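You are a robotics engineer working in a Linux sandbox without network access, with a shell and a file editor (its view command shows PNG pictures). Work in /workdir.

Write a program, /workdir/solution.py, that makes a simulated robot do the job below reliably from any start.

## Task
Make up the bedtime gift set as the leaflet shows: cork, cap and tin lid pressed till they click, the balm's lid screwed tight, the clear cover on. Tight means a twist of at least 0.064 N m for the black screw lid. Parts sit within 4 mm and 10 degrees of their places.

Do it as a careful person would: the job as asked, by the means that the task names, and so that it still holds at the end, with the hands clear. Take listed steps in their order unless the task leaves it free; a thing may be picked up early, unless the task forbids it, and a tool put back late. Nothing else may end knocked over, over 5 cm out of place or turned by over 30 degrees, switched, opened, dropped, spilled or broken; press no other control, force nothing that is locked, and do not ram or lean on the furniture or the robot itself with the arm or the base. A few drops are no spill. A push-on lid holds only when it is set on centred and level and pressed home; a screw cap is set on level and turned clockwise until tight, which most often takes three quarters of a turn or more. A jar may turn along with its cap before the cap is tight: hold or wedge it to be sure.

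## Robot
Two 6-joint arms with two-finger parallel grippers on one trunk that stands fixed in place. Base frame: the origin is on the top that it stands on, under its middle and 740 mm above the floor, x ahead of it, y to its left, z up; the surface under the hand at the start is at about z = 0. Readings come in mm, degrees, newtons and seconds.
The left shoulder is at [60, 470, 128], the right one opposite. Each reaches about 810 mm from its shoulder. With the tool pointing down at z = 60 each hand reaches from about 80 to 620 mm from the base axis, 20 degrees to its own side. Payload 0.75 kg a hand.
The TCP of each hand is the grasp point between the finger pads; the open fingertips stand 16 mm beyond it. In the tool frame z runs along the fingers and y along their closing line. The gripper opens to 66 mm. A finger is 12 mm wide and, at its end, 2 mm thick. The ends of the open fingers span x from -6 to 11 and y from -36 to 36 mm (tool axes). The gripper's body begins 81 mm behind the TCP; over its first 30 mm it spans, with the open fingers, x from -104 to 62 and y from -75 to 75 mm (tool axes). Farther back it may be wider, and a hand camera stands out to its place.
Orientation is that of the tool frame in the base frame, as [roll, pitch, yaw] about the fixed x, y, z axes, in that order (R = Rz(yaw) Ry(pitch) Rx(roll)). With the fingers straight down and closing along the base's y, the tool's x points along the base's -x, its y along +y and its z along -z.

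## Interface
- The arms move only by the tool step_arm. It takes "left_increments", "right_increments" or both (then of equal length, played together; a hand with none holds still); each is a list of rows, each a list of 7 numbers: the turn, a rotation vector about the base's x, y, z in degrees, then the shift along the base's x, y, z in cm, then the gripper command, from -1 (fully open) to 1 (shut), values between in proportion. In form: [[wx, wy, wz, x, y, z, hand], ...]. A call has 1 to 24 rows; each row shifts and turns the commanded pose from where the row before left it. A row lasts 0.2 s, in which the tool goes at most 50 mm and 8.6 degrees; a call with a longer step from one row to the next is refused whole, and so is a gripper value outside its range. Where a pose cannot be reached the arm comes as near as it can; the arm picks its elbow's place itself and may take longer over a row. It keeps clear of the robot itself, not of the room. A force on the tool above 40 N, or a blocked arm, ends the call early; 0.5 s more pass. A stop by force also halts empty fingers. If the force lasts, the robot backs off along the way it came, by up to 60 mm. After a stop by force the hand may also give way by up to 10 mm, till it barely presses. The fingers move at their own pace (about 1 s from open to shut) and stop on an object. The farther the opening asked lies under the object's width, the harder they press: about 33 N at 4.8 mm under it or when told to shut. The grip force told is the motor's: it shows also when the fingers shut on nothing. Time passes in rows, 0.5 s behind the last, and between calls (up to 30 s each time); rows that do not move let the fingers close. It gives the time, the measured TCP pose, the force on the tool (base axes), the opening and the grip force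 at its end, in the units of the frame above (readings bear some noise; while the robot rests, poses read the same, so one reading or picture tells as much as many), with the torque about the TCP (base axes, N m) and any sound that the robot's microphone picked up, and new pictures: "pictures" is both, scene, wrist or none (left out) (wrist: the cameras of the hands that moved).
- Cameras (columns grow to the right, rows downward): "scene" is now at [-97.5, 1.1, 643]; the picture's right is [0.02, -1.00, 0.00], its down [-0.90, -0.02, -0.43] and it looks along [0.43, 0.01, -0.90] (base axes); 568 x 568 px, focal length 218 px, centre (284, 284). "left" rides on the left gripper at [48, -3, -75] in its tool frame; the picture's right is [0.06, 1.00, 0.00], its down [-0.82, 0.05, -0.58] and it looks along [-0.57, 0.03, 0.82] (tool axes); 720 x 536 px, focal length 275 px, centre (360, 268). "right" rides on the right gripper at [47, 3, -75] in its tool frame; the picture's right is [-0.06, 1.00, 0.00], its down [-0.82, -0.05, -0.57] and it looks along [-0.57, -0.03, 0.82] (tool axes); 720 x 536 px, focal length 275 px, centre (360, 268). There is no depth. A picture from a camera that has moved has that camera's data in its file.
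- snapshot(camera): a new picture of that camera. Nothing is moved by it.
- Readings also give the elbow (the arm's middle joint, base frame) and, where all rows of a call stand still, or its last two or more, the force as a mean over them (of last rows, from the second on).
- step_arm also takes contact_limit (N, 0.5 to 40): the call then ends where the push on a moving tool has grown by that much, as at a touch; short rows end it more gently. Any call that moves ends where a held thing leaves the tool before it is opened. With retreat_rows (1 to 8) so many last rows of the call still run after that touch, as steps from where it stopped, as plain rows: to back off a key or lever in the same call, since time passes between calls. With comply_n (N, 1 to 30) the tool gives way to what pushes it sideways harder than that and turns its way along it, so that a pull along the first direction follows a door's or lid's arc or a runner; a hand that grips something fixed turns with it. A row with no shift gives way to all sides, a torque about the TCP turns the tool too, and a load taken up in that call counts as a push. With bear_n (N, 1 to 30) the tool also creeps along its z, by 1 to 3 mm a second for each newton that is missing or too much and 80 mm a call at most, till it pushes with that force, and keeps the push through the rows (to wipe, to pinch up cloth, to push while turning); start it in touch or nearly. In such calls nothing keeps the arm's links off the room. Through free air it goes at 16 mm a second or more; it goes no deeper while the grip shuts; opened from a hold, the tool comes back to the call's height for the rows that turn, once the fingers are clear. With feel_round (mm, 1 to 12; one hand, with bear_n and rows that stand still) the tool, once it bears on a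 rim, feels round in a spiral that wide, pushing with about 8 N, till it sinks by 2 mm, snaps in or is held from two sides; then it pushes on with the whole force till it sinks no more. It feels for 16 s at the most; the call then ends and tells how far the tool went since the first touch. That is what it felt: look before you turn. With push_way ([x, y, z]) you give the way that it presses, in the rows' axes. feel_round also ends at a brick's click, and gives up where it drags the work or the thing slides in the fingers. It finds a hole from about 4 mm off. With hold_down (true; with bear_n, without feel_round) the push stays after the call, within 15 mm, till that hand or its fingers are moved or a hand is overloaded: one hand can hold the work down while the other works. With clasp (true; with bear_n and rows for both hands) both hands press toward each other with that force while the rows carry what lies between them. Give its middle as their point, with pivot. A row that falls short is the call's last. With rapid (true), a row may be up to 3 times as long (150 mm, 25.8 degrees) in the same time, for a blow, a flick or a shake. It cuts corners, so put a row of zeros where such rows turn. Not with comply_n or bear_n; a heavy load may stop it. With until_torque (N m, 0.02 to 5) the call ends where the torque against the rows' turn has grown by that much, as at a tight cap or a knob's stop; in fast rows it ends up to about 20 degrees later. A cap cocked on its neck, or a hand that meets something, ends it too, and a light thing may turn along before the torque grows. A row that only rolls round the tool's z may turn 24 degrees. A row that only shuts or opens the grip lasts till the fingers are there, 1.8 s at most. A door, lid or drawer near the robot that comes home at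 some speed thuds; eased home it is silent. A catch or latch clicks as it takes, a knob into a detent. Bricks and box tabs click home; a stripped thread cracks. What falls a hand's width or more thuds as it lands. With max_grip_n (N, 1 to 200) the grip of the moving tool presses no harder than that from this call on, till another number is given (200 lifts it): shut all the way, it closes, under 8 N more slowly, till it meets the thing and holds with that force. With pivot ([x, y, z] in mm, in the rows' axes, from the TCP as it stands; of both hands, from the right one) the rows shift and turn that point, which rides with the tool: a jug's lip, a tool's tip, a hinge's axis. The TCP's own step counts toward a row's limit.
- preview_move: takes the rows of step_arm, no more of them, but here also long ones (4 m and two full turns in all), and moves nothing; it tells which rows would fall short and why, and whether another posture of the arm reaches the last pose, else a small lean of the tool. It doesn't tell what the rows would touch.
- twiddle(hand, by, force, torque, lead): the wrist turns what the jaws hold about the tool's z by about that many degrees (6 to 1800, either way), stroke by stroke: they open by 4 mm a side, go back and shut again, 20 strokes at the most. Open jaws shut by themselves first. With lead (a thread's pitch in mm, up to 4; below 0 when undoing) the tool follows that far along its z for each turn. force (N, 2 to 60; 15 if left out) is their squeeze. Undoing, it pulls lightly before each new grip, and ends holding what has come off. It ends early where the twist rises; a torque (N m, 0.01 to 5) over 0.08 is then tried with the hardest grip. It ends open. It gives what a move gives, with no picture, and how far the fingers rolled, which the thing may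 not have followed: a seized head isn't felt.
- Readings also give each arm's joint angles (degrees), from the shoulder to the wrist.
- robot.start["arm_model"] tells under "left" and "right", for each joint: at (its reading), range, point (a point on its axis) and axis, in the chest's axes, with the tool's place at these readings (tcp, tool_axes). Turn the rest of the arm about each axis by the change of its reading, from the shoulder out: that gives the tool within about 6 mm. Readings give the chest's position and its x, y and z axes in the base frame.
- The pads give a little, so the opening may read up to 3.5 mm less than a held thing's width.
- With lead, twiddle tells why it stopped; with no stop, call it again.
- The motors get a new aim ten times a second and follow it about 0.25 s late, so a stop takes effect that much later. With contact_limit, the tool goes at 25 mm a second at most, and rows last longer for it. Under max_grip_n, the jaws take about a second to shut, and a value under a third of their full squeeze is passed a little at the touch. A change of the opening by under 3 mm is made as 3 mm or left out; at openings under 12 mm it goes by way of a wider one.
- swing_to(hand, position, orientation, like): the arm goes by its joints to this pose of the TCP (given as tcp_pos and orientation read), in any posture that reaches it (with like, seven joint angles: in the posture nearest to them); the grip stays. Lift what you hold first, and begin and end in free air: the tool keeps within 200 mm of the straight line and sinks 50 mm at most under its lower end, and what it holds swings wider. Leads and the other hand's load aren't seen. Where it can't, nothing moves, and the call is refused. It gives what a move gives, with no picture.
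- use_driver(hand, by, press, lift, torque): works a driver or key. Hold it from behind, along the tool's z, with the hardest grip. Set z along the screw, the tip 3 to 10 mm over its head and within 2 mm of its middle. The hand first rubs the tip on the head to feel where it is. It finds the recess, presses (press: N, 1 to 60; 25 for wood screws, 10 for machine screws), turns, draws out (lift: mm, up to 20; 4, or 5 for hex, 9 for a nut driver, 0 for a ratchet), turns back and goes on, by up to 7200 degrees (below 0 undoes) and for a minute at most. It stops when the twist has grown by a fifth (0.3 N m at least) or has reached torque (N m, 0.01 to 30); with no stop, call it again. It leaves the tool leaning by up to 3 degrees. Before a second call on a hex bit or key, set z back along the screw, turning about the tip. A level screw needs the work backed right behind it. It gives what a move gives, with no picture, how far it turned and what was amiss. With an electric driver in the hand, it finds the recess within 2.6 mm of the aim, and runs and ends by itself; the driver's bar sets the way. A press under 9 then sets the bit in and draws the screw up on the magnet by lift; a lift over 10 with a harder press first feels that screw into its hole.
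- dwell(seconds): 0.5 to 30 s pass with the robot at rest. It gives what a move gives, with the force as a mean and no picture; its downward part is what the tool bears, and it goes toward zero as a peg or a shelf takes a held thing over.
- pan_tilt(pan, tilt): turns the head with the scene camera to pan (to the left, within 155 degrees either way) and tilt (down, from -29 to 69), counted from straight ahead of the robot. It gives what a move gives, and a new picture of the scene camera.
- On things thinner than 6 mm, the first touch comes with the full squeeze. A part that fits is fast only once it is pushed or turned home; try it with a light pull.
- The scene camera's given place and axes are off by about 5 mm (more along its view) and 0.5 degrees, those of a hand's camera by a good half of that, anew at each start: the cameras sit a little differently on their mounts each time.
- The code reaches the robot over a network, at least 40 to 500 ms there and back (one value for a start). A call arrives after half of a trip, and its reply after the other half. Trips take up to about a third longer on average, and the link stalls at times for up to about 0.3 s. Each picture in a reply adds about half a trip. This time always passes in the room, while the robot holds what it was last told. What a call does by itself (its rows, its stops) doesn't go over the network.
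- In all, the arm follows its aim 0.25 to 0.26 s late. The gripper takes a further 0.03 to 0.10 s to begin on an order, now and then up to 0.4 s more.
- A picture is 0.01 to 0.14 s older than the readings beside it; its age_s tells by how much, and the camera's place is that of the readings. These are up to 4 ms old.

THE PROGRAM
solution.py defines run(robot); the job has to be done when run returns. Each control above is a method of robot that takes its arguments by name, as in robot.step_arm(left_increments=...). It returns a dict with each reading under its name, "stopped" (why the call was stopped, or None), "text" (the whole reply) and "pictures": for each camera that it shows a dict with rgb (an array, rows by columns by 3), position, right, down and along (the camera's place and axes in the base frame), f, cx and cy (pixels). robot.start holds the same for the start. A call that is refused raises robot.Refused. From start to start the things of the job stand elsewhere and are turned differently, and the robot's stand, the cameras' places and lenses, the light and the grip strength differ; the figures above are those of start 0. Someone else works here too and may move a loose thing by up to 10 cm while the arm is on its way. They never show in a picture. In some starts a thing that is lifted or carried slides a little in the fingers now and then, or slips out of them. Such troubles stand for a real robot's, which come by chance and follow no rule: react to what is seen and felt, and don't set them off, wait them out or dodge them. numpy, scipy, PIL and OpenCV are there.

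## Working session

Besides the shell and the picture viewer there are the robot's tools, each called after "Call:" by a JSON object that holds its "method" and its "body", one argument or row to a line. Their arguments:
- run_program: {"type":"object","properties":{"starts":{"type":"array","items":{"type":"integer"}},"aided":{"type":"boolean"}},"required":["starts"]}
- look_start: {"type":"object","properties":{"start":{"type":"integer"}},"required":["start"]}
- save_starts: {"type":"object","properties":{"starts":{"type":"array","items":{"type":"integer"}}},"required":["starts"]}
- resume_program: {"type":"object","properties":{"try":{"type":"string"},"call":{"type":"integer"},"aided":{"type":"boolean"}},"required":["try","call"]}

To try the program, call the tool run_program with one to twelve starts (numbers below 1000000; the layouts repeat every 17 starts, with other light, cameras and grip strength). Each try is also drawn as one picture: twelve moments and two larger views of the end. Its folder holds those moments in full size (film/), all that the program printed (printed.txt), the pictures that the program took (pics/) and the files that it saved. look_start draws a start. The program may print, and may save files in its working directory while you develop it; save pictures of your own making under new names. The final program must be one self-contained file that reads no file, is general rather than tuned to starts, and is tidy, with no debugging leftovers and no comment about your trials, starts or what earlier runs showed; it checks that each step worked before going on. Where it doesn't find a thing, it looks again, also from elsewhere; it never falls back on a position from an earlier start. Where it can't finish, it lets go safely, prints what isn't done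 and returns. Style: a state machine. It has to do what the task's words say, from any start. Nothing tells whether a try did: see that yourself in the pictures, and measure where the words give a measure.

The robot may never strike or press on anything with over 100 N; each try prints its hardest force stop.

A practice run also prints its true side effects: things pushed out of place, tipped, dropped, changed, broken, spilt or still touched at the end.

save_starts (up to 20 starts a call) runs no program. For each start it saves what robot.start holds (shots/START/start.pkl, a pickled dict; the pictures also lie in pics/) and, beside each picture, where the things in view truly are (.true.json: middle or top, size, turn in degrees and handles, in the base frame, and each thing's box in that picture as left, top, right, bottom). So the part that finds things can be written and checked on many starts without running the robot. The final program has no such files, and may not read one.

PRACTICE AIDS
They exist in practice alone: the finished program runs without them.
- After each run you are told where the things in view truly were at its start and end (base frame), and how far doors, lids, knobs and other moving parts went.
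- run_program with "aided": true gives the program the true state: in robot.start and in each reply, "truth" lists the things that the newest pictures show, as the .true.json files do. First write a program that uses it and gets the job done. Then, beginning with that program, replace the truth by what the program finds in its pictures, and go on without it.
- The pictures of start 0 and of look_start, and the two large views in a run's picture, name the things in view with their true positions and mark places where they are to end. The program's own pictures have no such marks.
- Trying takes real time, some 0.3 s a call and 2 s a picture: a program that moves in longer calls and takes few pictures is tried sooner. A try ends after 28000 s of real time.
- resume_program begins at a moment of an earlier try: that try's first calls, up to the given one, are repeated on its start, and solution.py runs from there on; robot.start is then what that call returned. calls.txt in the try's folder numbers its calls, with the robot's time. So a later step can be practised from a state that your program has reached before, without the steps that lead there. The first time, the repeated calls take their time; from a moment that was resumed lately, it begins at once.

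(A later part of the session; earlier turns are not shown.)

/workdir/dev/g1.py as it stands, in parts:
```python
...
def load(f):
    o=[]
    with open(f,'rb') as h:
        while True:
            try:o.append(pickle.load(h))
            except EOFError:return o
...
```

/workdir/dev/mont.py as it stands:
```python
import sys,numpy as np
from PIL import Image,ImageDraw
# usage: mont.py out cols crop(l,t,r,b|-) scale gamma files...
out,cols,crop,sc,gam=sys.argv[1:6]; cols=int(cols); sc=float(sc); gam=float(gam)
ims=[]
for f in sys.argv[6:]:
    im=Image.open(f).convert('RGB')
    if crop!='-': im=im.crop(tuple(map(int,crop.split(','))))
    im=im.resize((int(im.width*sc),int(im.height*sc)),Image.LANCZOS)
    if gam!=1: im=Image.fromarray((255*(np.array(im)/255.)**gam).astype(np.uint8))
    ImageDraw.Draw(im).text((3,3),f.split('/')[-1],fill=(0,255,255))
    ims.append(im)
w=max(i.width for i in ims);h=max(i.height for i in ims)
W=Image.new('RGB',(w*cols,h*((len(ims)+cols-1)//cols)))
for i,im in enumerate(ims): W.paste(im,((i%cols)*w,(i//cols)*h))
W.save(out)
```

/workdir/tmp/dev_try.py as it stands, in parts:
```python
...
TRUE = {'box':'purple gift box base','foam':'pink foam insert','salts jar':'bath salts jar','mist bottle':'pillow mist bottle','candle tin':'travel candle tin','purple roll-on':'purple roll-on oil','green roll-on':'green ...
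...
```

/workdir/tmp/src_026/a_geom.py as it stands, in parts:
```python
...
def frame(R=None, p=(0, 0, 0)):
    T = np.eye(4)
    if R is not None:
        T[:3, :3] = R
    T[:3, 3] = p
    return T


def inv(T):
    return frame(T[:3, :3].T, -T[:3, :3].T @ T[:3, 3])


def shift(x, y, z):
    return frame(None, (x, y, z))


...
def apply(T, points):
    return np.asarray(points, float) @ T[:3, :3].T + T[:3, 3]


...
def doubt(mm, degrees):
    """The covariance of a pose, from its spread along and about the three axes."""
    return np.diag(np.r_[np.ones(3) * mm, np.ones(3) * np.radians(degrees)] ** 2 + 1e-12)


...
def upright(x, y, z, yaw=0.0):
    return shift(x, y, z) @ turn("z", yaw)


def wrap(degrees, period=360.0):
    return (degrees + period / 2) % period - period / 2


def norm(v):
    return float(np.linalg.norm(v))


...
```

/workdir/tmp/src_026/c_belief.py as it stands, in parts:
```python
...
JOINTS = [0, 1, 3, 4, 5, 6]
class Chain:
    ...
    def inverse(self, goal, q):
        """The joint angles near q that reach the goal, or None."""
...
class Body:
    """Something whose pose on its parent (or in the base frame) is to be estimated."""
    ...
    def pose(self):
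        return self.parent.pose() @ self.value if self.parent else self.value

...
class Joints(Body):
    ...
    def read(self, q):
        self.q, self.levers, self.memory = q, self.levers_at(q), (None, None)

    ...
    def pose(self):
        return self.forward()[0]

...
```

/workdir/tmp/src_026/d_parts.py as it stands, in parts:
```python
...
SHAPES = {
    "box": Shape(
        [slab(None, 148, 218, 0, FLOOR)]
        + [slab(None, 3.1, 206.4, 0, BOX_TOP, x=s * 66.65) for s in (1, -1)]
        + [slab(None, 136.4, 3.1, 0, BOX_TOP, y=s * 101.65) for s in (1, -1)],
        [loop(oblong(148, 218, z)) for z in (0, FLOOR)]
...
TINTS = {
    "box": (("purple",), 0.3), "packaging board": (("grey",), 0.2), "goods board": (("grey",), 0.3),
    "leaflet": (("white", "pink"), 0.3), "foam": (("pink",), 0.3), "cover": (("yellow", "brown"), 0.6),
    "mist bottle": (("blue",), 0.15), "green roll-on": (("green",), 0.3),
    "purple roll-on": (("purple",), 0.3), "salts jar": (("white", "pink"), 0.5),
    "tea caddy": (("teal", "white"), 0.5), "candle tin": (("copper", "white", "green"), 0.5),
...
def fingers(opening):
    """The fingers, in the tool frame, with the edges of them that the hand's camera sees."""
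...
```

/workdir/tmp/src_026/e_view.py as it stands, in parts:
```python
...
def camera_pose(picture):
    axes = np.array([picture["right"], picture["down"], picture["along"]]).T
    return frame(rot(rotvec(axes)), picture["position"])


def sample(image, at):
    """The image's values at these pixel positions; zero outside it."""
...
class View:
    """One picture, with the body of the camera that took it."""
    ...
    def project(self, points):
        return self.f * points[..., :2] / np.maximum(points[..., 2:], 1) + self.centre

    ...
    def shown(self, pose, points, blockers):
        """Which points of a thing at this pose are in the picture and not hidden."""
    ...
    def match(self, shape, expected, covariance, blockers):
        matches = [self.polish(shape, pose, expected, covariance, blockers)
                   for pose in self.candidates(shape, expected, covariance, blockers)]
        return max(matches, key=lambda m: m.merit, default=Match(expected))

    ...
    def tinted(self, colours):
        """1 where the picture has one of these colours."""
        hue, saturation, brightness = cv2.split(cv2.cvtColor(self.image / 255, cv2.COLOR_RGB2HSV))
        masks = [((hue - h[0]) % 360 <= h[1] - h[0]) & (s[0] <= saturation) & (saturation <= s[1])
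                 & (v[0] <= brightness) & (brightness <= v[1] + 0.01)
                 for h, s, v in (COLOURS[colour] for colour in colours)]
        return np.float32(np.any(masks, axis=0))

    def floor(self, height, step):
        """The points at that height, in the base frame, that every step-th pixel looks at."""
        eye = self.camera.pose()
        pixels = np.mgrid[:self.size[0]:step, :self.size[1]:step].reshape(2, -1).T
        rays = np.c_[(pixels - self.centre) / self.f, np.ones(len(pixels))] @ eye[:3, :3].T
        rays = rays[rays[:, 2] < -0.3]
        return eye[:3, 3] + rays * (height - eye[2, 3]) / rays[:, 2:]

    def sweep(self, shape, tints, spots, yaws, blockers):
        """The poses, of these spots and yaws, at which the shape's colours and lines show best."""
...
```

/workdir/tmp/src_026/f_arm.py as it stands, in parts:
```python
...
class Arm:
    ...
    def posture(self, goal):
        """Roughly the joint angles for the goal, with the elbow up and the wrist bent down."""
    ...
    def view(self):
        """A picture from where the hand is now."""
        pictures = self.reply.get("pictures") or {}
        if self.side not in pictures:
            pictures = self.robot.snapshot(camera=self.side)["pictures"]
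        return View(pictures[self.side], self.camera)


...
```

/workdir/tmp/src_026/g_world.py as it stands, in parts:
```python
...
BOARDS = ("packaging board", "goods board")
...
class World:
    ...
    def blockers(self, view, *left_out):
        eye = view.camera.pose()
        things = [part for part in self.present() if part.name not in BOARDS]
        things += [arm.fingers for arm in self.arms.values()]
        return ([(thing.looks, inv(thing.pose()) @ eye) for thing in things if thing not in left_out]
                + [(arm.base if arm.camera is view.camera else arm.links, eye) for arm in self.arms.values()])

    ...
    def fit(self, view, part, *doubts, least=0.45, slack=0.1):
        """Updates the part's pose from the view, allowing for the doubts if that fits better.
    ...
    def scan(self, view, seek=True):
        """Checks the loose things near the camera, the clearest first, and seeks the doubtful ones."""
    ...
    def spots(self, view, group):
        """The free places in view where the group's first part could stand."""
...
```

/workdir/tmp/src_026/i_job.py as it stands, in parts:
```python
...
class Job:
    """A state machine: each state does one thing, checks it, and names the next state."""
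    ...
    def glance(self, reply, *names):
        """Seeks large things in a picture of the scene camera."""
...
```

```bash
cd /workdir; python3 dev/mont.py tmp/a.png 3 - 0.8 1 runs/026_start122/pics/{000_left,014_left,015_left,017_left,026_left,027_left}.png; cat dev/off.py; cat tmp/rr4.py | head -60
```

```text
"""offline harness"""
import sys,glob,pickle,time,json
for f in sorted(glob.glob('/workdir/src/*.py')): exec(compile(open(f).read(),f,'exec'),globals())
np.set_printoptions(precision=2,suppress=True,linewidth=200,sign=' ')
TRUE={'box':'purple gift box base','foam':'pink foam insert','salts jar':'bath salts jar','mist bottle':'pillow mist bottle','candle tin':'travel candle tin','purple roll-on':'purple roll-on oil','green roll-on':'green roll-on oil','balm jar':'square balm jar','tea caddy':'teal tea caddy','cork':'cork stopper','spray cap':'white spray cap','tin lid':'copper tin lid','screw lid':'black screw lid','cover':'clear gift cover'}
def tpose(truth,n):
    t=[t for t in truth if t['name']==TRUE[n]]
    if not t: return None
    t=t[0]; return upright(*t['centre'][:2],t['foot_top_z'][0],wrap(t['yaw']+90,180))
def overlay(view,items,crop=None,k=2,gam=.7):
    im=cv2.resize((255*(view.rgb/255.)**gam).astype(np.uint8),None,fx=k,fy=k,interpolation=cv2.INTER_CUBIC)
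    for pts,col in items:
        for u in (pts+.5)*k-.5:
            if np.abs(u).max()<5000: cv2.circle(im,tuple(np.int32(u*16)),16,col,-1,cv2.LINE_AA,4)
    if crop: im=im[crop[1]*k:crop[3]*k,crop[0]*k:crop[2]*k]
    return np.ascontiguousarray(im[...,::-1])
exec(open('/workdir/dev/off.py').read())
exec(open('/workdir/dev/trace.py').read())
exec(open('/workdir/dev/exp_drop3.py').read())
import os; os.makedirs('/tmp/fake',exist_ok=True); os.chdir('/tmp/fake')
note=lambda *a:None
def after(run,call):
    fs=sorted(glob.glob(f'/workdir/runs/{run}/state*.pkl')); f=[f for f in fs if int(f[-7:-4])>call][0]
    return restore(open(f,'rb').read(),None)
for run,name in (('025_start9','mist bottle'),('025_start14','mist bottle')):
    call=[int(l.split()[0]) for l in open(f'/workdir/runs/{run}/log.txt') if 'GAVE UP '+name in l][0]
    job=after(run,call-1); w=job.world; part=w.parts[name]; arm=w.arms['right']
    print('==',run,call,name,deg6(gap(part.pose(),np.eye(4))),part.shape.lying is not None,part.trust)
    for o in w.parts.values():
        if o is not part and norm(o.pose()[:2,3]-part.pose()[:2,3])<130: print('    near',o.name,o.pose()[:3,3].round(),round(o.trust,1))
    terrain,lying=w.terrain(part),part.shape.lying
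    if lying is None: continue
    point,width=apply(lying,FITS[name].point),np.ptp(part.shape.corners[:,1])
    for lean in (-30,0,30):
        pose=part.pose()@shift(*point)@turn('y',lean)@DOWN@shift(-PAD,0,-12)
        pts=apply(pose,hand_points(opening_for(width)))
        print(lean,terrain.room(pts),round(float(terrain.headroom(pts,2)),1))
```

View /workdir/tmp/a.png

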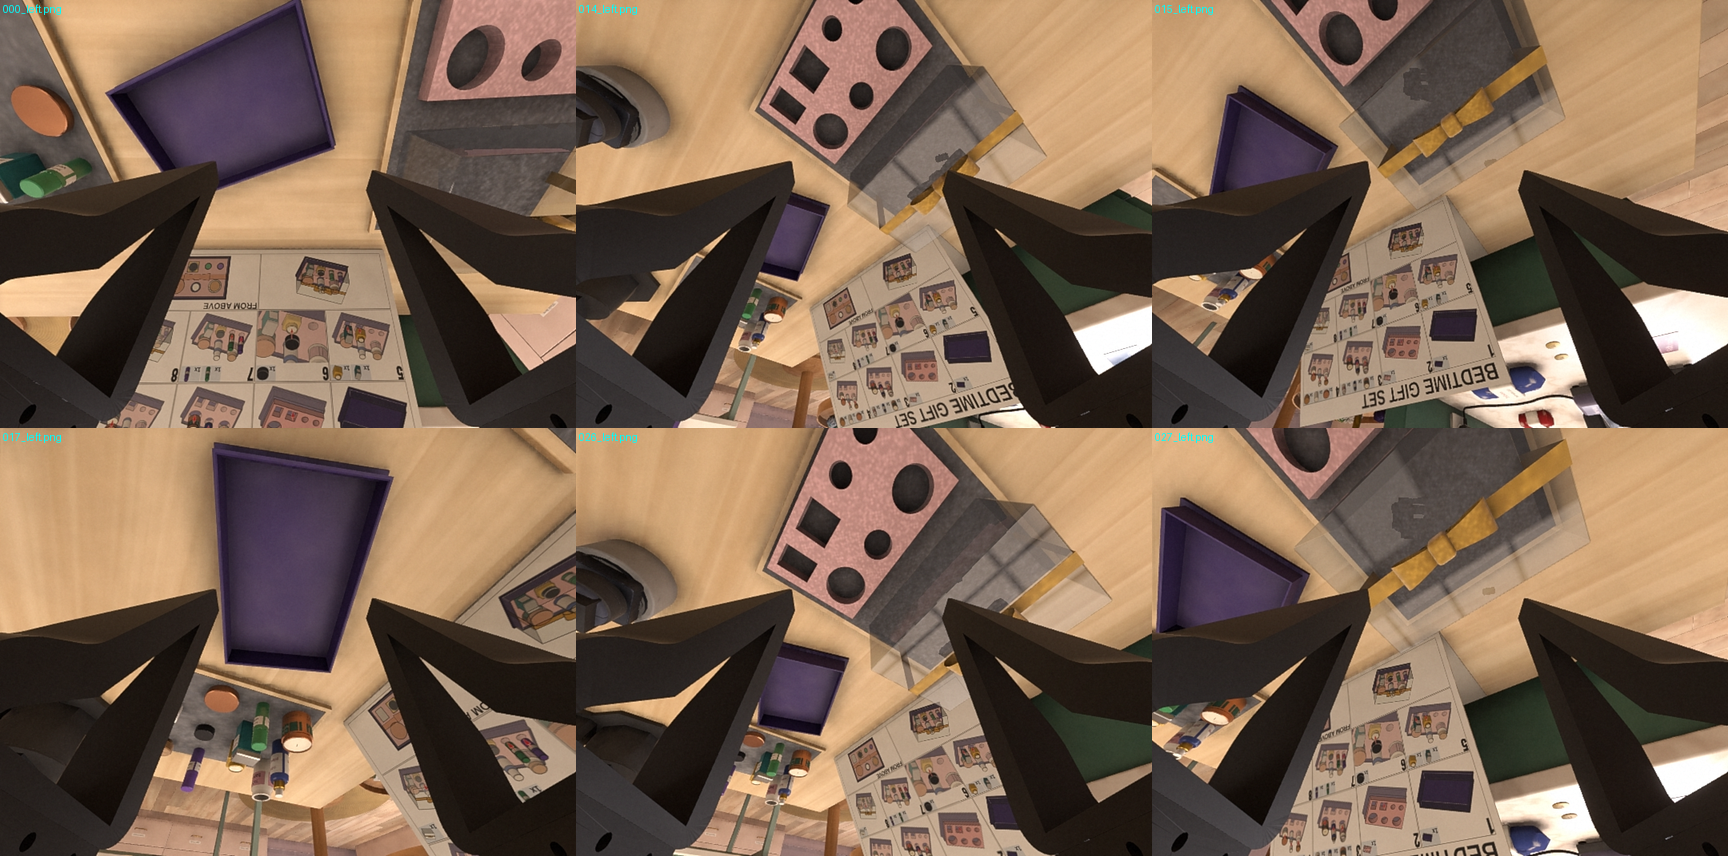

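```bash
cd /workdir; cat > dev/rp.py <<'E'
"""replays the pictures of a tidy (untraced) run: rp.Pics(run,start)"""
exec(open('/workdir/dev/off.py').read())
import os
note=trace_fit=trace_search=trace_state=lambda *a:None
def deg6(d): return np.r_[d[:3],np.degrees(d[3:])]
def pic(f):
    p=json.load(open(f[:-3]+'json')); p['rgb']=cv2.imread(f)[...,::-1].copy(); return p
class Rb:
    class Refused(Exception): pass
    def __init__(s,start): s.start=pickle.load(open(f'/workdir/shots/{start}/start.pkl','rb'))
def pose_arm(job,side,p,width=66.):
    rb=job.robot; arm=job.world.arms[side]; st=rb.start
    T0=frame(Rotation.from_euler('xyz',st[side+'_orientation'],degrees=True).as_matrix(),st[side+'_tcp_pos'])
    T=camera_pose(p)@inv(inv(T0)@camera_pose(st['pictures'][side]))
    q=wrap(arm.chain.inverse(T,arm.posture(T)),2*np.pi)
    r=dict(st); r['pictures']={side:p}; r[side+'_tcp_pos']=T[:3,3]; r[side+'_orientation']=Rotation.from_matrix(T[:3,:3]).as_euler('xyz',degrees=True)
    a=np.zeros(7); a[JOINTS]=np.degrees(q); r[side+'_joint angles']=a; r[side+'_grip_width']=width
    arm.read(r); return arm
def survey(run,start,upto=999,after=None):
    rb=Rb(start); job=Job(rb); w=job.world
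    for arm in w.arms.values(): w.fit(arm.view(),arm.fingers,least=.7)
    job.glance(rb.start,'box',*BOARDS)
    for arm in w.arms.values(): w.scan(arm.view(),seek=False)
    for f in sorted(glob.glob(f'/workdir/runs/{run}/pics/*.png')):
        n,side=os.path.basename(f)[:-4].split('_'); n=int(n)
        if n==0 or n>upto: continue
        p=pic(f)
        if side=='scene': job.glance({'pictures':{'scene':p}},'leaflet','box',*BOARDS); continue
        arm=pose_arm(job,side,p); v=arm.view(); w.fit(v,arm.fingers,least=.7); w.scan(v)
        if after: after(n,job,v)
    return job
E
cat > tmp/c122.py <<'E'
exec(open('/workdir/dev/rp.py').read())
def after(n,job,v):
    w=job.world; c=w.parts['cover']
    print(n,' '.join(f'{k[:4]}{p.trust:.1f}' for k,p in w.parts.items()))
    if n in (15,27):
        tint=v.tinted(TINTS['cover'][0]); print('   tinted share of picture',tint.mean())
        T=upright(369,254,12,3)
        m=v.match(c.shape,inv(v.camera.pose())@T,doubt((10,10,2),(1,1,5)),w.blockers(v,c)); print('   at true place: support',m.support,'seen',m.seen)
        poses=v.sweep(c.shape,TINTS['cover'],w.spots(v,[c]),np.arange(-90,90,3),w.blockers(v,c)); print('   sweep',[p[:3,3].round() for p in poses])
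        cv2.imwrite(f'/workdir/tmp/t{n}.png',np.hstack([v.rgb[...,::-1],np.dstack([tint*255]*3).astype(np.uint8)]))
survey('026_start122',122,27,after)
E
time python3 tmp/c122.py
```

```text
7 box1.4 pack0.8 good1.4 leaf0.0 foam0.0 cove0.0 mist0.6 gree0.6 purp0.6 salt0.0 tea 0.0 cand0.6 balm0.7 spra0.8 cork0.0 tin 0.8 scre0.6
8 box1.7 pack0.8 good1.7 leaf0.0 foam0.0 cove0.0 mist0.9 gree0.9 purp0.6 salt0.8 tea 0.6 cand0.9 balm1.0 spra0.8 cork0.0 tin 1.1 scre0.9
10 box2.0 pack1.1 good1.7 leaf0.0 foam0.0 cove0.0 mist0.9 gree0.9 purp0.6 salt0.8 tea 0.6 cand0.9 balm1.0 spra0.8 cork0.0 tin 1.1 scre0.9
14 box2.3 pack1.4 good1.7 leaf0.0 foam1.0 cove0.0 mist0.9 gree0.9 purp0.6 salt0.8 tea 0.6 cand0.9 balm1.0 spra0.8 cork0.0 tin 1.1 scre0.9
15 box2.6 pack1.7 good1.7 leaf0.0 foam1.3 cove0.0 mist0.9 gree0.9 purp0.6 salt0.8 tea 0.6 cand0.9 balm1.0 spra0.8 cork0.0 tin 1.1 scre0.9
   tinted share of picture 0.35838
   at true place: support 0.701300623646674 seen 0.9281767955801105
   sweep [array([ 373.,  206.,   12.]), array([ 223.,  107.,    0.]), array([ 221.,   96.,    0.]), array([ 228.,  100.,    0.])]
17 box2.6 pack1.7 good1.7 leaf0.0 foam1.3 cove0.0 mist0.9 gree0.9 purp0.6 salt0.8 tea 0.6 cand0.9 balm1.0 spra0.8 cork0.0 tin 1.1 scre0.9
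21 box2.9 pack1.7 good1.7 leaf0.0 foam1.3 cove0.0 mist0.9 gree0.9 purp0.6 salt0.8 tea 0.6 cand0.9 balm1.0 spra0.8 cork0.0 tin 1.1 scre0.9
22 box2.9 pack1.7 good1.7 leaf0.0 foam1.3 cove0.0 mist0.9 gree0.9 purp0.6 salt0.8 tea 0.6 cand0.9 balm1.0 spra0.8 cork0.0 tin 1.1 scre0.9
26 box3.2 pack2.0 good1.7 leaf0.0 foam1.6 cove0.0 mist0.9 gree0.9 purp0.6 salt0.8 tea 0.7 cand0.9 balm1.0 spra0.8 cork0.0 tin 1.1 scre0.9
27 box3.5 pack2.3 good1.7 leaf0.0 foam1.9 cove0.0 mist0.9 gree0.9 purp0.6 salt0.8 tea 0.7 cand0.9 balm1.0 spra0.8 cork0.0 tin 1.1 scre0.9
   tinted share of picture 0.3090537
   at true place: support 0.6623067452039162 seen 0.824607329842932
   sweep [array([ 239.,  140.,   12.]), array([ 360.,  340.,   12.]), array([ 437.,  383.,   12.]), array([ 274.,  134.,   12.])]
real	1m21.750s
user	1m36.846s
sys	0m0.452s
```

```bash
cd /workdir; nproc; free -g | head -2; ls shots; ls runs | awk -F_ '{print $1}' | uniq -c | tail -12; python3 - <<'E'
import pickle,numpy as np
a=[pickle.load(open(f'/workdir/shots/{s}/start.pkl','rb')) for s in (0,3,122,131)]
for s in a: print(s['chest position'], s['arm_model']['left']['tcp'], s['arm_model']['left']['at'], s['head pan, tilt'], s['pictures']['left']['f'])
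E
```

```text
2
               total        used        free      shared  buff/cache   available
Mem:               3           0           3           0           0           3
0
1
10
11
12
122
13
131
14
15
16
2
3
4
5
6
7
8
9
      6 015
      8 016
     12 017
      8 018
      6 019
      5 020
     12 021
     12 022
     12 023
     10 024
     10 025
     12 026
[0.1, -0.1, 128.0] [289.8, 5.1, 88.5] [63.7, 39.67, 0.0, 31.8, 0.03, 109.45, 63.52] [1.0, 64.8] 274.6
[0.1, 0.1, 127.9] [289.5, -8.2, 87.8] [64.34, 49.96, 0.0, 12.2, 0.09, 118.67, 64.28] [-2.2, 62.9] 274.6
[-0.1, 0.0, 128.1] [290.2, -1.6, 88.4] [63.97, 43.31, 0.0, 25.05, 0.07, 112.57, 63.85] [-4.2, 53.4] 274.6
[-0.0, -0.1, 127.9] [351.6, 46.0, 89.3] [55.48, 37.66, 0.0, 35.3, 0.02, 107.83, 55.37] [-0.7, 55.9] 274.6
```

Call:
{"method": "save_starts", "body": {
  "starts": [37,40,43,45,46,48,51,52,56,61,64,67,70,72,75,76,83,87,89,92]
}}

```text
shots/37: start.pkl, pics/000_scene.true.json, pics/000_right.true.json, pics/000_left.true.json
shots/40: start.pkl, pics/000_scene.true.json, pics/000_right.true.json, pics/000_left.true.json
shots/43: start.pkl, pics/000_scene.true.json, pics/000_right.true.json, pics/000_left.true.json
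shots/45: start.pkl, pics/000_scene.true.json, pics/000_right.true.json, pics/000_left.true.json
shots/46: start.pkl, pics/000_scene.true.json, pics/000_right.true.json, pics/000_left.true.json
shots/48: start.pkl, pics/000_scene.true.json, pics/000_right.true.json, pics/000_left.true.json
shots/51: start.pkl, pics/000_scene.true.json, pics/000_right.true.json, pics/000_left.true.json
shots/52: start.pkl, pics/000_scene.true.json, pics/000_right.true.json, pics/000_left.true.json
shots/56: start.pkl, pics/000_scene.true.json, pics/000_right.true.json, pics/000_left.true.json
shots/61: start.pkl, pics/000_scene.true.json, pics/000_right.true.json, pics/000_left.true.json
shots/64: start.pkl, pics/000_scene.true.json, pics/000_right.true.json, pics/000_left.true.json
shots/67: start.pkl, pics/000_scene.true.json, pics/000_right.true.json, pics/000_left.true.json
shots/70: start.pkl, pics/000_scene.true.json, pics/000_right.true.json, pics/000_left.true.json
shots/72: start.pkl, pics/000_scene.true.json, pics/000_right.true.json, pics/000_left.true.json
shots/75: start.pkl, pics/000_scene.true.json, pics/000_right.true.json, pics/000_left.true.json
shots/76: start.pkl, pics/000_scene.true.json, pics/000_right.true.json, pics/000_left.true.json
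shots/83: start.pkl, pics/000_scene.true.json, pics/000_right.true.json, pics/000_left.true.json
shots/87: start.pkl, pics/000_scene.true.json, pics/000_right.true.json, pics/000_left.true.json
shots/89: start.pkl, pics/000_scene.true.json, pics/000_right.true.json, pics/000_left.true.json
shots/92: start.pkl, pics/000_scene.true.json, pics/000_right.true.json, pics/000_left.true.json
```

Call:
{"method": "save_starts", "body": {
  "starts": [93,100,103,111,120,121,123,124,125,126,127,128,129,130]
}}

```text
shots/93: start.pkl, pics/000_scene.true.json, pics/000_right.true.json, pics/000_left.true.json
shots/100: start.pkl, pics/000_scene.true.json, pics/000_right.true.json, pics/000_left.true.json
shots/103: start.pkl, pics/000_scene.true.json, pics/000_right.true.json, pics/000_left.true.json
shots/111: start.pkl, pics/000_scene.true.json, pics/000_right.true.json, pics/000_left.true.json
shots/120: start.pkl, pics/000_scene.true.json, pics/000_right.true.json, pics/000_left.true.json
shots/121: start.pkl, pics/000_scene.true.json, pics/000_right.true.json, pics/000_left.true.json
shots/123: start.pkl, pics/000_scene.true.json, pics/000_right.true.json, pics/000_left.true.json
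shots/124: start.pkl, pics/000_scene.true.json, pics/000_right.true.json, pics/000_left.true.json
shots/125: start.pkl, pics/000_scene.true.json, pics/000_right.true.json, pics/000_left.true.json
shots/126: start.pkl, pics/000_scene.true.json, pics/000_right.true.json, pics/000_left.true.json
shots/127: start.pkl, pics/000_scene.true.json, pics/000_right.true.json, pics/000_left.true.json
shots/128: start.pkl, pics/000_scene.true.json, pics/000_right.true.json, pics/000_left.true.json
shots/129: start.pkl, pics/000_scene.true.json, pics/000_right.true.json, pics/000_left.true.json
shots/130: start.pkl, pics/000_scene.true.json, pics/000_right.true.json, pics/000_left.true.json
```

```bash
cd /workdir; python3 - <<'E'
import cv2,glob,numpy as np,os
S=sorted(int(s) for s in os.listdir('shots'))
ims=[]
for s in S:
    im=cv2.resize(cv2.imread(f'shots/{s}/pics/000_scene.png')[60:460,40:530],(196,160),interpolation=cv2.INTER_AREA); cv2.putText(im,str(s),(2,14),0,.5,(0,255,255),1); ims.append(im)
while len(ims)%9: ims.append(ims[0]*0)
cv2.imwrite('tmp/a.png',np.vstack([np.hstack(ims[i:i+9]) for i in range(0,len(ims),9)]))
E
cat shots/122/pics/000_scene.true.json | head -c 700
```

```text
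{"time_s": 0.0, "things": [{"name": "purple gift box base", "centre": [294.0, -63.0, 17.0], "size": [218.0, 148.0, 34.0], "yaw": -70.0, "tilt": 0, "foot_top_z": [0.0, 34.0], "box": [245, 276, 346, 358]}, {"name": "pink foam insert", "centre": [201.0, 244.0, 22.0], "size": [198.0, 128.0, 20.0], "yaw": -87.0, "tilt": 0, "foot_top_z": [12.0, 32.0], "box": [110, 323, 210, 389]}, {"name": "bath salts jar", "centre": [429.0, -433.0, 44.0], "size": [42.0, 42.0, 64.0], "yaw": -87.0, "tilt": 0, "foot_top_z": [12.0, 76.0], "box": [412, 247, 435, 272]}, {"name": "pillow mist bottle", "centre": [425.0, -349.0, 57.0], "size": [32.0, 32.0, 90.0], "yaw": -87.0, "tilt": 0, "foot_top_z": [12.0, 102.0], "box"
```

View /workdir/tmp/a.png

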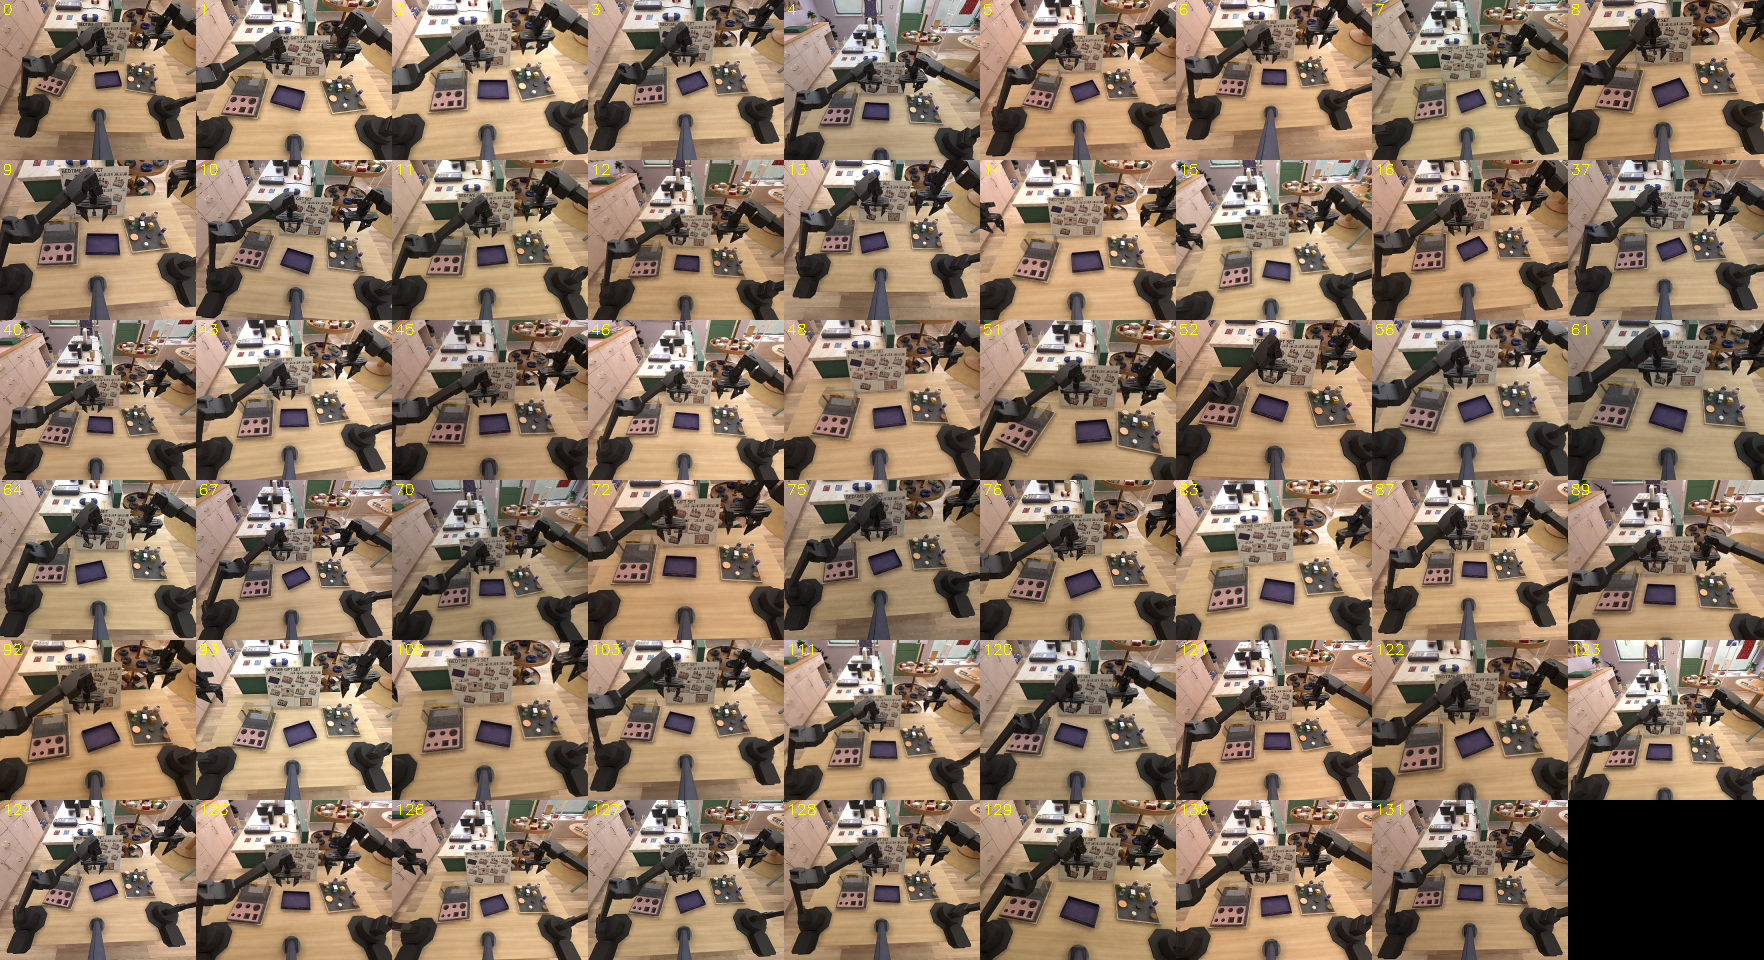

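```bash
cd /workdir; cat > dev/col1.py <<'E'
exec(open('/workdir/dev/rp.py').read())
cv2.setNumThreads(1)
NAMES=dict(TRUE,**{'goods board':'gift goods board','packaging board':'gift packaging board','leaflet':'gift set leaflet'})
runs=sorted(glob.glob('/workdir/runs/02[126]_start*'))[int(sys.argv[1])::2]
os.makedirs('/workdir/tmp/col',exist_ok=True)
for r in runs:
    run=os.path.basename(r); start=int(run.split('start')[1])
    files=sorted(f for f in glob.glob(r+'/pics/*.png') if '/000_' not in f and 'scene' not in f)[:6]
    upto=int(os.path.basename(files[-1])[:3])
    out=[]
    def after(n,job,v):
        out.append((n,[s for s,a in job.world.arms.items() if a.camera is v.camera][0],v.camera.pose(),{k:(round(p.trust,2),p.pose() if p.value is not None else None) for k,p in job.world.parts.items()}))
    t=time.time(); job=survey(run,start,upto,after)
    pickle.dump(out,open(f'/workdir/tmp/col/{run}.pkl','wb'))
    print(run,f'{time.time()-t:.0f}s','missing:',[k for k,p in job.world.parts.items() if not p.trust],'weak:',[(k,round(p.trust,2)) for k,p in job.world.parts.items() if 0<p.trust<.6],flush=True)
E
export OMP_NUM_THREADS=1 OPENBLAS_NUM_THREADS=1; (python3 dev/col1.py 0 > tmp/col0.txt 2>&1 & python3 dev/col1.py 1 > tmp/col1.txt 2>&1; wait); sort tmp/col0.txt tmp/col1.txt
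```

```text
Still running in the background as job /tmp/bash_jobs.1000/9e20e78f9950 (pid 8554).
```

```bash
cd /workdir; sort tmp/col0.txt tmp/col1.txt
```

```text
021_start37 48s missing: [] weak: [('leaflet', 0.5), ('tea caddy', np.float64(0.55))]
021_start40 53s missing: ['leaflet'] weak: []
021_start43 39s missing: ['leaflet'] weak: []
021_start45 29s missing: ['leaflet'] weak: []
021_start46 27s missing: [] weak: [('leaflet', 0.5)]
021_start48 30s missing: [] weak: [('leaflet', 0.5)]
021_start51 30s missing: [] weak: [('leaflet', 0.5)]
021_start52 38s missing: [] weak: [('leaflet', 0.5)]
021_start56 31s missing: ['leaflet'] weak: []
021_start61 22s missing: [] weak: [('leaflet', 0.5)]
021_start64 29s missing: [] weak: [('leaflet', 0.5)]
021_start67 25s missing: [] weak: [('leaflet', 0.5)]
022_start100 36s missing: ['cover'] weak: [('leaflet', 0.5), ('cork', np.float64(0.56))]
022_start103 31s missing: [] weak: [('leaflet', 0.5), ('tea caddy', np.float64(0.55))]
022_start111 39s missing: [] weak: [('leaflet', 0.5), ('tea caddy', np.float64(0.55))]
022_start70 31s missing: ['leaflet'] weak: [('tea caddy', np.float64(0.55))]
022_start72 24s missing: [] weak: [('leaflet', 0.5)]
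022_start75 36s missing: ['leaflet'] weak: [('cover', np.float64(0.59)), ('tea caddy', np.float64(0.52))]
022_start76 29s missing: ['cover'] weak: [('leaflet', 0.5), ('tea caddy', np.float64(0.54))]
022_start83 19s missing: [] weak: [('leaflet', 0.5)]
022_start87 30s missing: ['leaflet'] weak: []
022_start89 34s missing: [] weak: [('leaflet', 0.5)]
022_start92 42s missing: ['leaflet', 'cover'] weak: []
022_start93 27s missing: [] weak: [('leaflet', 0.5), ('tea caddy', np.float64(0.59))]
026_start120 33s missing: ['tea caddy'] weak: [('leaflet', 0.5)]
026_start121 39s missing: [] weak: [('leaflet', 0.5), ('tea caddy', np.float64(0.57))]
026_start122 40s missing: ['leaflet', 'cover', 'cork'] weak: [('tea caddy', np.float64(0.56))]
026_start123 24s missing: [] weak: [('leaflet', 0.5)]
026_start124 30s missing: ['leaflet'] weak: []
026_start125 28s missing: [] weak: [('leaflet', 0.5), ('tea caddy', np.float64(0.56))]
026_start126 25s missing: [] weak: [('leaflet', 0.5)]
026_start127 30s missing: ['leaflet'] weak: [('tea caddy', np.float64(0.58))]
026_start128 36s missing: [] weak: [('leaflet', 0.5), ('tea caddy', np.float64(0.56))]
026_start129 37s missing: ['leaflet'] weak: []
026_start130 29s missing: [] weak: [('leaflet', 0.5)]
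026_start131 30s missing: ['cork'] weak: [('leaflet', 0.5), ('purple roll-on', np.float64(0.6))]
```

```bash
cd /workdir; cat > dev/col2.py <<'E'
exec(open('/workdir/dev/rp.py').read())
NAMES=dict(TRUE,**{'goods board':'gift goods board','packaging board':'gift packaging board','leaflet':'gift set leaflet'})
D=[]
for f in sorted(glob.glob('/workdir/tmp/col/*.pkl')):
    run=os.path.basename(f)[:-4]; start=int(run.split('start')[1]); out=pickle.load(open(f,'rb'))
    things={t['name']:t for g in glob.glob(f'/workdir/shots/{start}/pics/*.true.json') for t in json.load(open(g))['things']}
    truth={k:upright(*things[v]['centre'][:2],things[v]['foot_top_z'][0],wrap(things[v]['yaw']+90,180))@shift(-20.5*(k=='leaflet'),0,0) for k,v in NAMES.items() if v in things}
    views=[(n,side,T,parts,pic(f'/workdir/runs/{run}/pics/{n:03d}_{side}.png')) for n,side,T,parts in out]
    for g in sorted(glob.glob(f'/workdir/runs/{run}/pics/*_scene.png'))[:2]:
        p=pic(g); views.append((int(os.path.basename(g)[:3]),'scene',camera_pose(p),{},p))
    for n,side,T,parts,p in views:
        v=View(p,Body(None,T)); base=inv(T)
        poses=dict(truth); poses.update({k:P for k,(t,P) in parts.items() if t and (k not in truth or norm(P[:3,3]-truth[k][:3,3])<12)})
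        blockers=lambda name:[(SHAPES[k],inv(P)@T) for k,P in poses.items() if k!=name and k not in BOARDS]+([(fingers(66),inv(Rb(start).start and np.eye(4))@MOUNT[side])] if side!='scene' else [])
        st=Rb(start).start
        MOUNT={s:inv(frame(Rotation.from_euler('xyz',st[s+'_orientation'],degrees=True).as_matrix(),st[s+'_tcp_pos']))@camera_pose(st['pictures'][s]) for s in ('left','right')}
        rec=dict(run=run,n=n,side=side,T=T,cols={})
        for k,P in poses.items():
            core=SHAPES[k].core(); ok=v.shown(base@P,core,blockers(k))
            if ok.all(): rec['cols'][k]=sample(v.image,v.project(apply(base@P,core)))
        fl=v.floor(0,6); fl=fl[(np.abs(fl[:,:2]-(300,0))<(200,550)).all(1)]
        rec['floor']=sample(v.image,v.project(apply(base,fl)))
        D.append(rec)
pickle.dump(D,open('/workdir/tmp/colD.pkl','wb'))
E
time python3 dev/col2.py; cat > dev/col3.py <<'E'
import pickle,numpy as np,cv2
np.set_printoptions(precision=2,suppress=True,linewidth=200)
D=pickle.load(open('/workdir/tmp/colD.pkl','rb'))
def hsv(c): return cv2.cvtColor(np.float32(c).reshape(-1,1,3)/255,cv2.COLOR_RGB2HSV)[:,0]
def wood(r):
    c=r['floor']; h=hsv(c); m=(h[:,0]>20)&(h[:,0]<60)&(h[:,1]>.12)&(h[:,2]>.4); return np.median(c[m],0),m.mean()
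for side in ('scene','left','right'):
    W=np.array([wood(r)[0] for r in D if r['side']==side]); print(side,'wood rgb',np.percentile(W,[0,50,100],axis=0).tolist(),'share',np.percentile([wood(r)[1] for r in D if r['side']==side],[0,50,100]))
    print('   hsv',np.percentile(hsv(W),[0,10,50,90,100],axis=0).T)
ref=np.median([wood(r)[0] for r in D],0); print(ref)
for k in D[0]['cols'].keys()|{k for r in D for k in r['cols']}:
  for sides in (('left','right'),('scene',)):
    R=[r for r in D if k in r['cols'] and r['side'] in sides]
    if not R or (sides==('scene',) and k not in('box','leaflet','goods board','packaging board')): continue
    for tag,g in (('raw',lambda r:1),('bal',lambda r:ref/wood(r)[0])):
        H=np.array([hsv(np.median(r['cols'][k]*g(r),0))[0] for r in R]); H[:,0]=(H[:,0]+30)%360-30
        print(f'{k:16s}{sides[0]:6s}{tag} n={len(R):3d}',*[np.percentile(H[:,i],[0,5,50,95,100]).round(2 if i else 0) for i in range(3)])
E
python3 dev/col3.py
```

```text
scene wood rgb [[159.96774291992188, 137.34239196777344, 105.22267150878906], [194.85230255126953, 160.4799575805664, 121.52871704101562], [224.33590698242188, 194.1309814453125, 155.07968139648438]] share [0.47 0.57 0.62]
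   hsv [[29.97 30.81 32.56 34.86 36.48]
 [ 0.3   0.32  0.37  0.41  0.46]
 [ 0.63  0.68  0.76  0.83  0.88]]
left wood rgb [[126.3118667602539, 108.17154693603516, 82.6416015625], [199.35061645507812, 163.1273651123047, 123.0401725769043], [228.53158569335938, 190.5830535888672, 145.8170166015625]] share [0.34 0.48 0.59]
   hsv [[29.92 31.25 32.77 34.68 36.41]
 [ 0.29  0.34  0.37  0.41  0.43]
 [ 0.5   0.67  0.78  0.86  0.9 ]]
right wood rgb [[156.62606811523438, 129.89779663085938, 94.4820327758789], [201.52538299560547, 166.70008087158203, 124.45348358154297], [244.541015625, 189.94664001464844, 150.65138244628906]] share [0.39 0.5  0.58]
   hsv [[27.73 30.36 32.87 35.16 36.02]
 [ 0.3   0.34  0.38  0.43  0.45]
 [ 0.61  0.71  0.79  0.87  0.96]]
[198.07 163.82 123.27]
candle tin      left  raw n=128 [ 8. 20. 26. 38. 44.] [0.07 0.18 0.4  0.69 0.72] [0.22 0.28 0.57 0.97 0.99]
candle tin      left  bal n=128 [ 6. 20. 26. 36. 38.] [0.11 0.2  0.4  0.69 0.72] [0.21 0.29 0.57 0.91 0.93]
foam            left  raw n= 39 [-1.  6.  9. 13. 16.] [0.2  0.24 0.29 0.32 0.34] [0.52 0.61 0.71 0.79 0.81]
foam            left  bal n= 39 [ 8.  8. 10. 11. 11.] [0.25 0.26 0.29 0.3  0.3 ] [0.68 0.68 0.7  0.73 0.75]
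leaflet         left  raw n= 41 [17. 19. 29. 40. 43.] [0.1  0.15 0.23 0.29 0.32] [0.48 0.52 0.62 0.71 0.8 ]
leaflet         left  bal n= 41 [20. 20. 30. 37. 41.] [0.13 0.16 0.21 0.28 0.3 ] [0.5  0.51 0.59 0.67 0.71]
leaflet         scene raw n= 42 [  9.  16.  26.  41. 227.] [0.02 0.11 0.22 0.31 0.36] [0.1  0.16 0.51 0.62 0.64]
leaflet         scene bal n= 42 [16. 17. 26. 34. 38.] [0.08 0.12 0.22 0.31 0.33] [0.13 0.17 0.52 0.59 0.64]
salts jar       left  raw n= 42 [  3.   5.  21.  34. 323.] [0.1  0.11 0.18 0.28 0.29] [0.45 0.49 0.66 0.74 0.76]
salts jar       left  bal n= 42 [ 1.  4. 16. 30. 30.] [0.13 0.14 0.17 0.27 0.3 ] [0.46 0.48 0.63 0.68 0.76]
box             left  raw n=110 [254. 259. 267. 279. 285.] [0.28 0.3  0.33 0.43 0.44] [0.25 0.28 0.35 0.4  0.45]
box             left  bal n=110 [263. 264. 267. 270. 272.] [0.28 0.31 0.34 0.43 0.45] [0.32 0.33 0.35 0.38 0.39]
box             scene raw n= 72 [253. 257. 268. 278. 305.] [0.21 0.27 0.3  0.33 0.34] [0.3  0.31 0.36 0.42 0.45]
box             scene bal n= 72 [265. 267. 268. 271. 274.] [0.25 0.27 0.29 0.32 0.33] [0.34 0.35 0.36 0.38 0.38]
cover           left  raw n= 91 [22. 31. 37. 39. 42.] [0.33 0.43 0.63 0.66 0.69] [0.29 0.43 0.66 0.77 0.84]
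cover           left  bal n= 91 [19. 31. 37. 38. 40.] [0.35 0.44 0.63 0.65 0.67] [0.37 0.47 0.67 0.72 0.74]
balm jar        left  raw n= 72 [32. 34. 37. 41. 42.] [0.25 0.34 0.48 0.57 0.6 ] [0.59 0.68 0.83 0.93 0.94]
balm jar        left  bal n= 72 [32. 34. 37. 40. 41.] [0.3  0.34 0.48 0.55 0.58] [0.66 0.71 0.78 0.87 0.89]
screw lid       left  raw n= 66 [-28.   5.  19.  31. 286.] [0.02 0.05 0.12 0.19 0.21] [0.1  0.17 0.24 0.29 0.3 ]
screw lid       left  bal n= 66 [-8.  8. 18. 22. 26.] [0.09 0.09 0.11 0.14 0.15] [0.09 0.19 0.24 0.25 0.27]
green roll-on   left  raw n=112 [ 49.  92. 119. 135. 142.] [0.04 0.33 0.4  0.45 0.48] [0.2  0.27 0.33 0.5  0.55]
green roll-on   left  bal n=112 [ 25.  92. 122. 135. 138.] [0.08 0.33 0.4  0.44 0.48] [0.21 0.28 0.32 0.47 0.51]
tin lid         left  raw n= 99 [20. 20. 23. 24. 25.] [0.49 0.52 0.56 0.6  0.61] [0.37 0.56 0.7  0.83 0.91]
tin lid         left  bal n= 99 [19. 21. 22. 23. 24.] [0.53 0.54 0.55 0.57 0.59] [0.5  0.56 0.69 0.75 0.78]
tea caddy       left  raw n= 92 [-18.  27.  37. 176. 260.] [0.   0.03 0.12 0.54 0.59] [0.16 0.19 0.79 1.   1.  ]
tea caddy       left  bal n= 92 [ 21.  27.  33. 175. 179.] [0.02 0.07 0.12 0.54 0.58] [0.19 0.2  0.75 0.94 1.  ]
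purple roll-on  left  raw n= 64 [-13. 262. 281. 309. 314.] [0.22 0.26 0.33 0.4  0.42] [0.19 0.25 0.44 0.56 0.58]
purple roll-on  left  bal n= 64 [-18. 265. 278. 302. 314.] [0.25 0.27 0.34 0.41 0.44] [0.26 0.27 0.43 0.56 0.59]
spray cap       left  raw n= 52 [-24.  23.  32.  42.  60.] [0.04 0.06 0.14 0.24 0.27] [0.4  0.44 0.93 1.   1.  ]
spray cap       left  bal n= 52 [18. 26. 31. 42. 83.] [0.07 0.09 0.13 0.24 0.26] [0.4  0.45 0.89 0.93 0.93]
mist bottle     left  raw n= 80 [-27. -21.  29. 317. 326.] [0.06 0.08 0.16 0.27 0.33] [0.25 0.29 0.42 0.48 0.53]
mist bottle     left  bal n= 80 [-28. -27.  26. 316. 329.] [0.07 0.09 0.16 0.25 0.3 ] [0.26 0.29 0.41 0.46 0.48]
cork            left  raw n= 55 [22. 27. 29. 31. 33.] [0.48 0.53 0.58 0.63 0.68] [0.19 0.26 0.61 0.7  0.74]
cork            left  bal n= 55 [21. 27. 29. 30. 33.] [0.51 0.55 0.56 0.63 0.66] [0.25 0.27 0.6  0.63 0.66]
real	0m23.636s
user	0m21.556s
sys	0m2.108s
```

```bash
cd /workdir; cat > dev/col4.py <<'E'
exec(open('/workdir/dev/rp.py').read())
D=pickle.load(open('/workdir/tmp/colD.pkl','rb'))
def hsv(c): return cv2.cvtColor(np.float32(c).reshape(-1,1,3)/255,cv2.COLOR_RGB2HSV)[:,0]
def wood(c):
    h=hsv(c); m=(h[:,0]>20)&(h[:,0]<60)&(h[:,1]>.12)&(h[:,2]>.4); return np.median(c[m],0),m.mean(),m.sum()
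out=[];S=[]
for r in D:
    start=int(r['run'].split('start')[1]); p=Rb(start).start['pictures'][r['side']]; T=camera_pose(p); v=View(p,Body(None,T))
    fl=v.floor(0,6); fl=fl[(np.abs(fl[:,:2]-(300,0))<(200,550)).all(1)]
    w0,sh,n=wood(sample(v.image,v.project(apply(inv(T),fl))))
    ratio=wood(r['floor'])[0]/w0
    if r['side']!='scene': out.append(np.r_[ratio[1],ratio[0]/ratio[1],ratio[2]/ratio[1],sh,n])
    c=r['floor']; h=hsv(c*np.array([198,164,123])/w0); m=(h[:,0]>22)&(h[:,0]<60)&(h[:,2]>.3)&(h[:,1]>.25); S.append([(h[m,1]>t).mean() for t in (.4,.42,.44,.46,.48,.5)])
print(np.percentile(out,[0,5,50,95,100],axis=0).round(3)); print(np.percentile(S,[50,95,100],axis=0).round(3))
E
python3 dev/col4.py; python3 dev/mont.py tmp/a.png 4 - 0.75 1 $(for s in 021_start40 021_start43 021_start45 021_start56 022_start70 022_start87 026_start124 026_start127; do ls runs/$s/pics/*_scene.png | sed -n 2p; done); ls runs/021_start40/pics | grep scene
```

```text
[[    0.84     0.98     0.95     0.26  1423.  ]
 [    0.9      0.99     0.99     0.31  1549.  ]
 [    1.01     1.       1.       0.47  2126.5 ]
 [    1.12     1.01     1.02     0.67  2691.  ]
 [    1.19     1.02     1.03     0.71  3053.  ]]
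[[ 0.15  0.07  0.05  0.04  0.03  0.03]
 [ 0.26  0.11  0.09  0.09  0.08  0.08]
 [ 0.71  0.24  0.12  0.11  0.11  0.1 ]]
000_scene.json
000_scene.png
006_scene.json
006_scene.png
```

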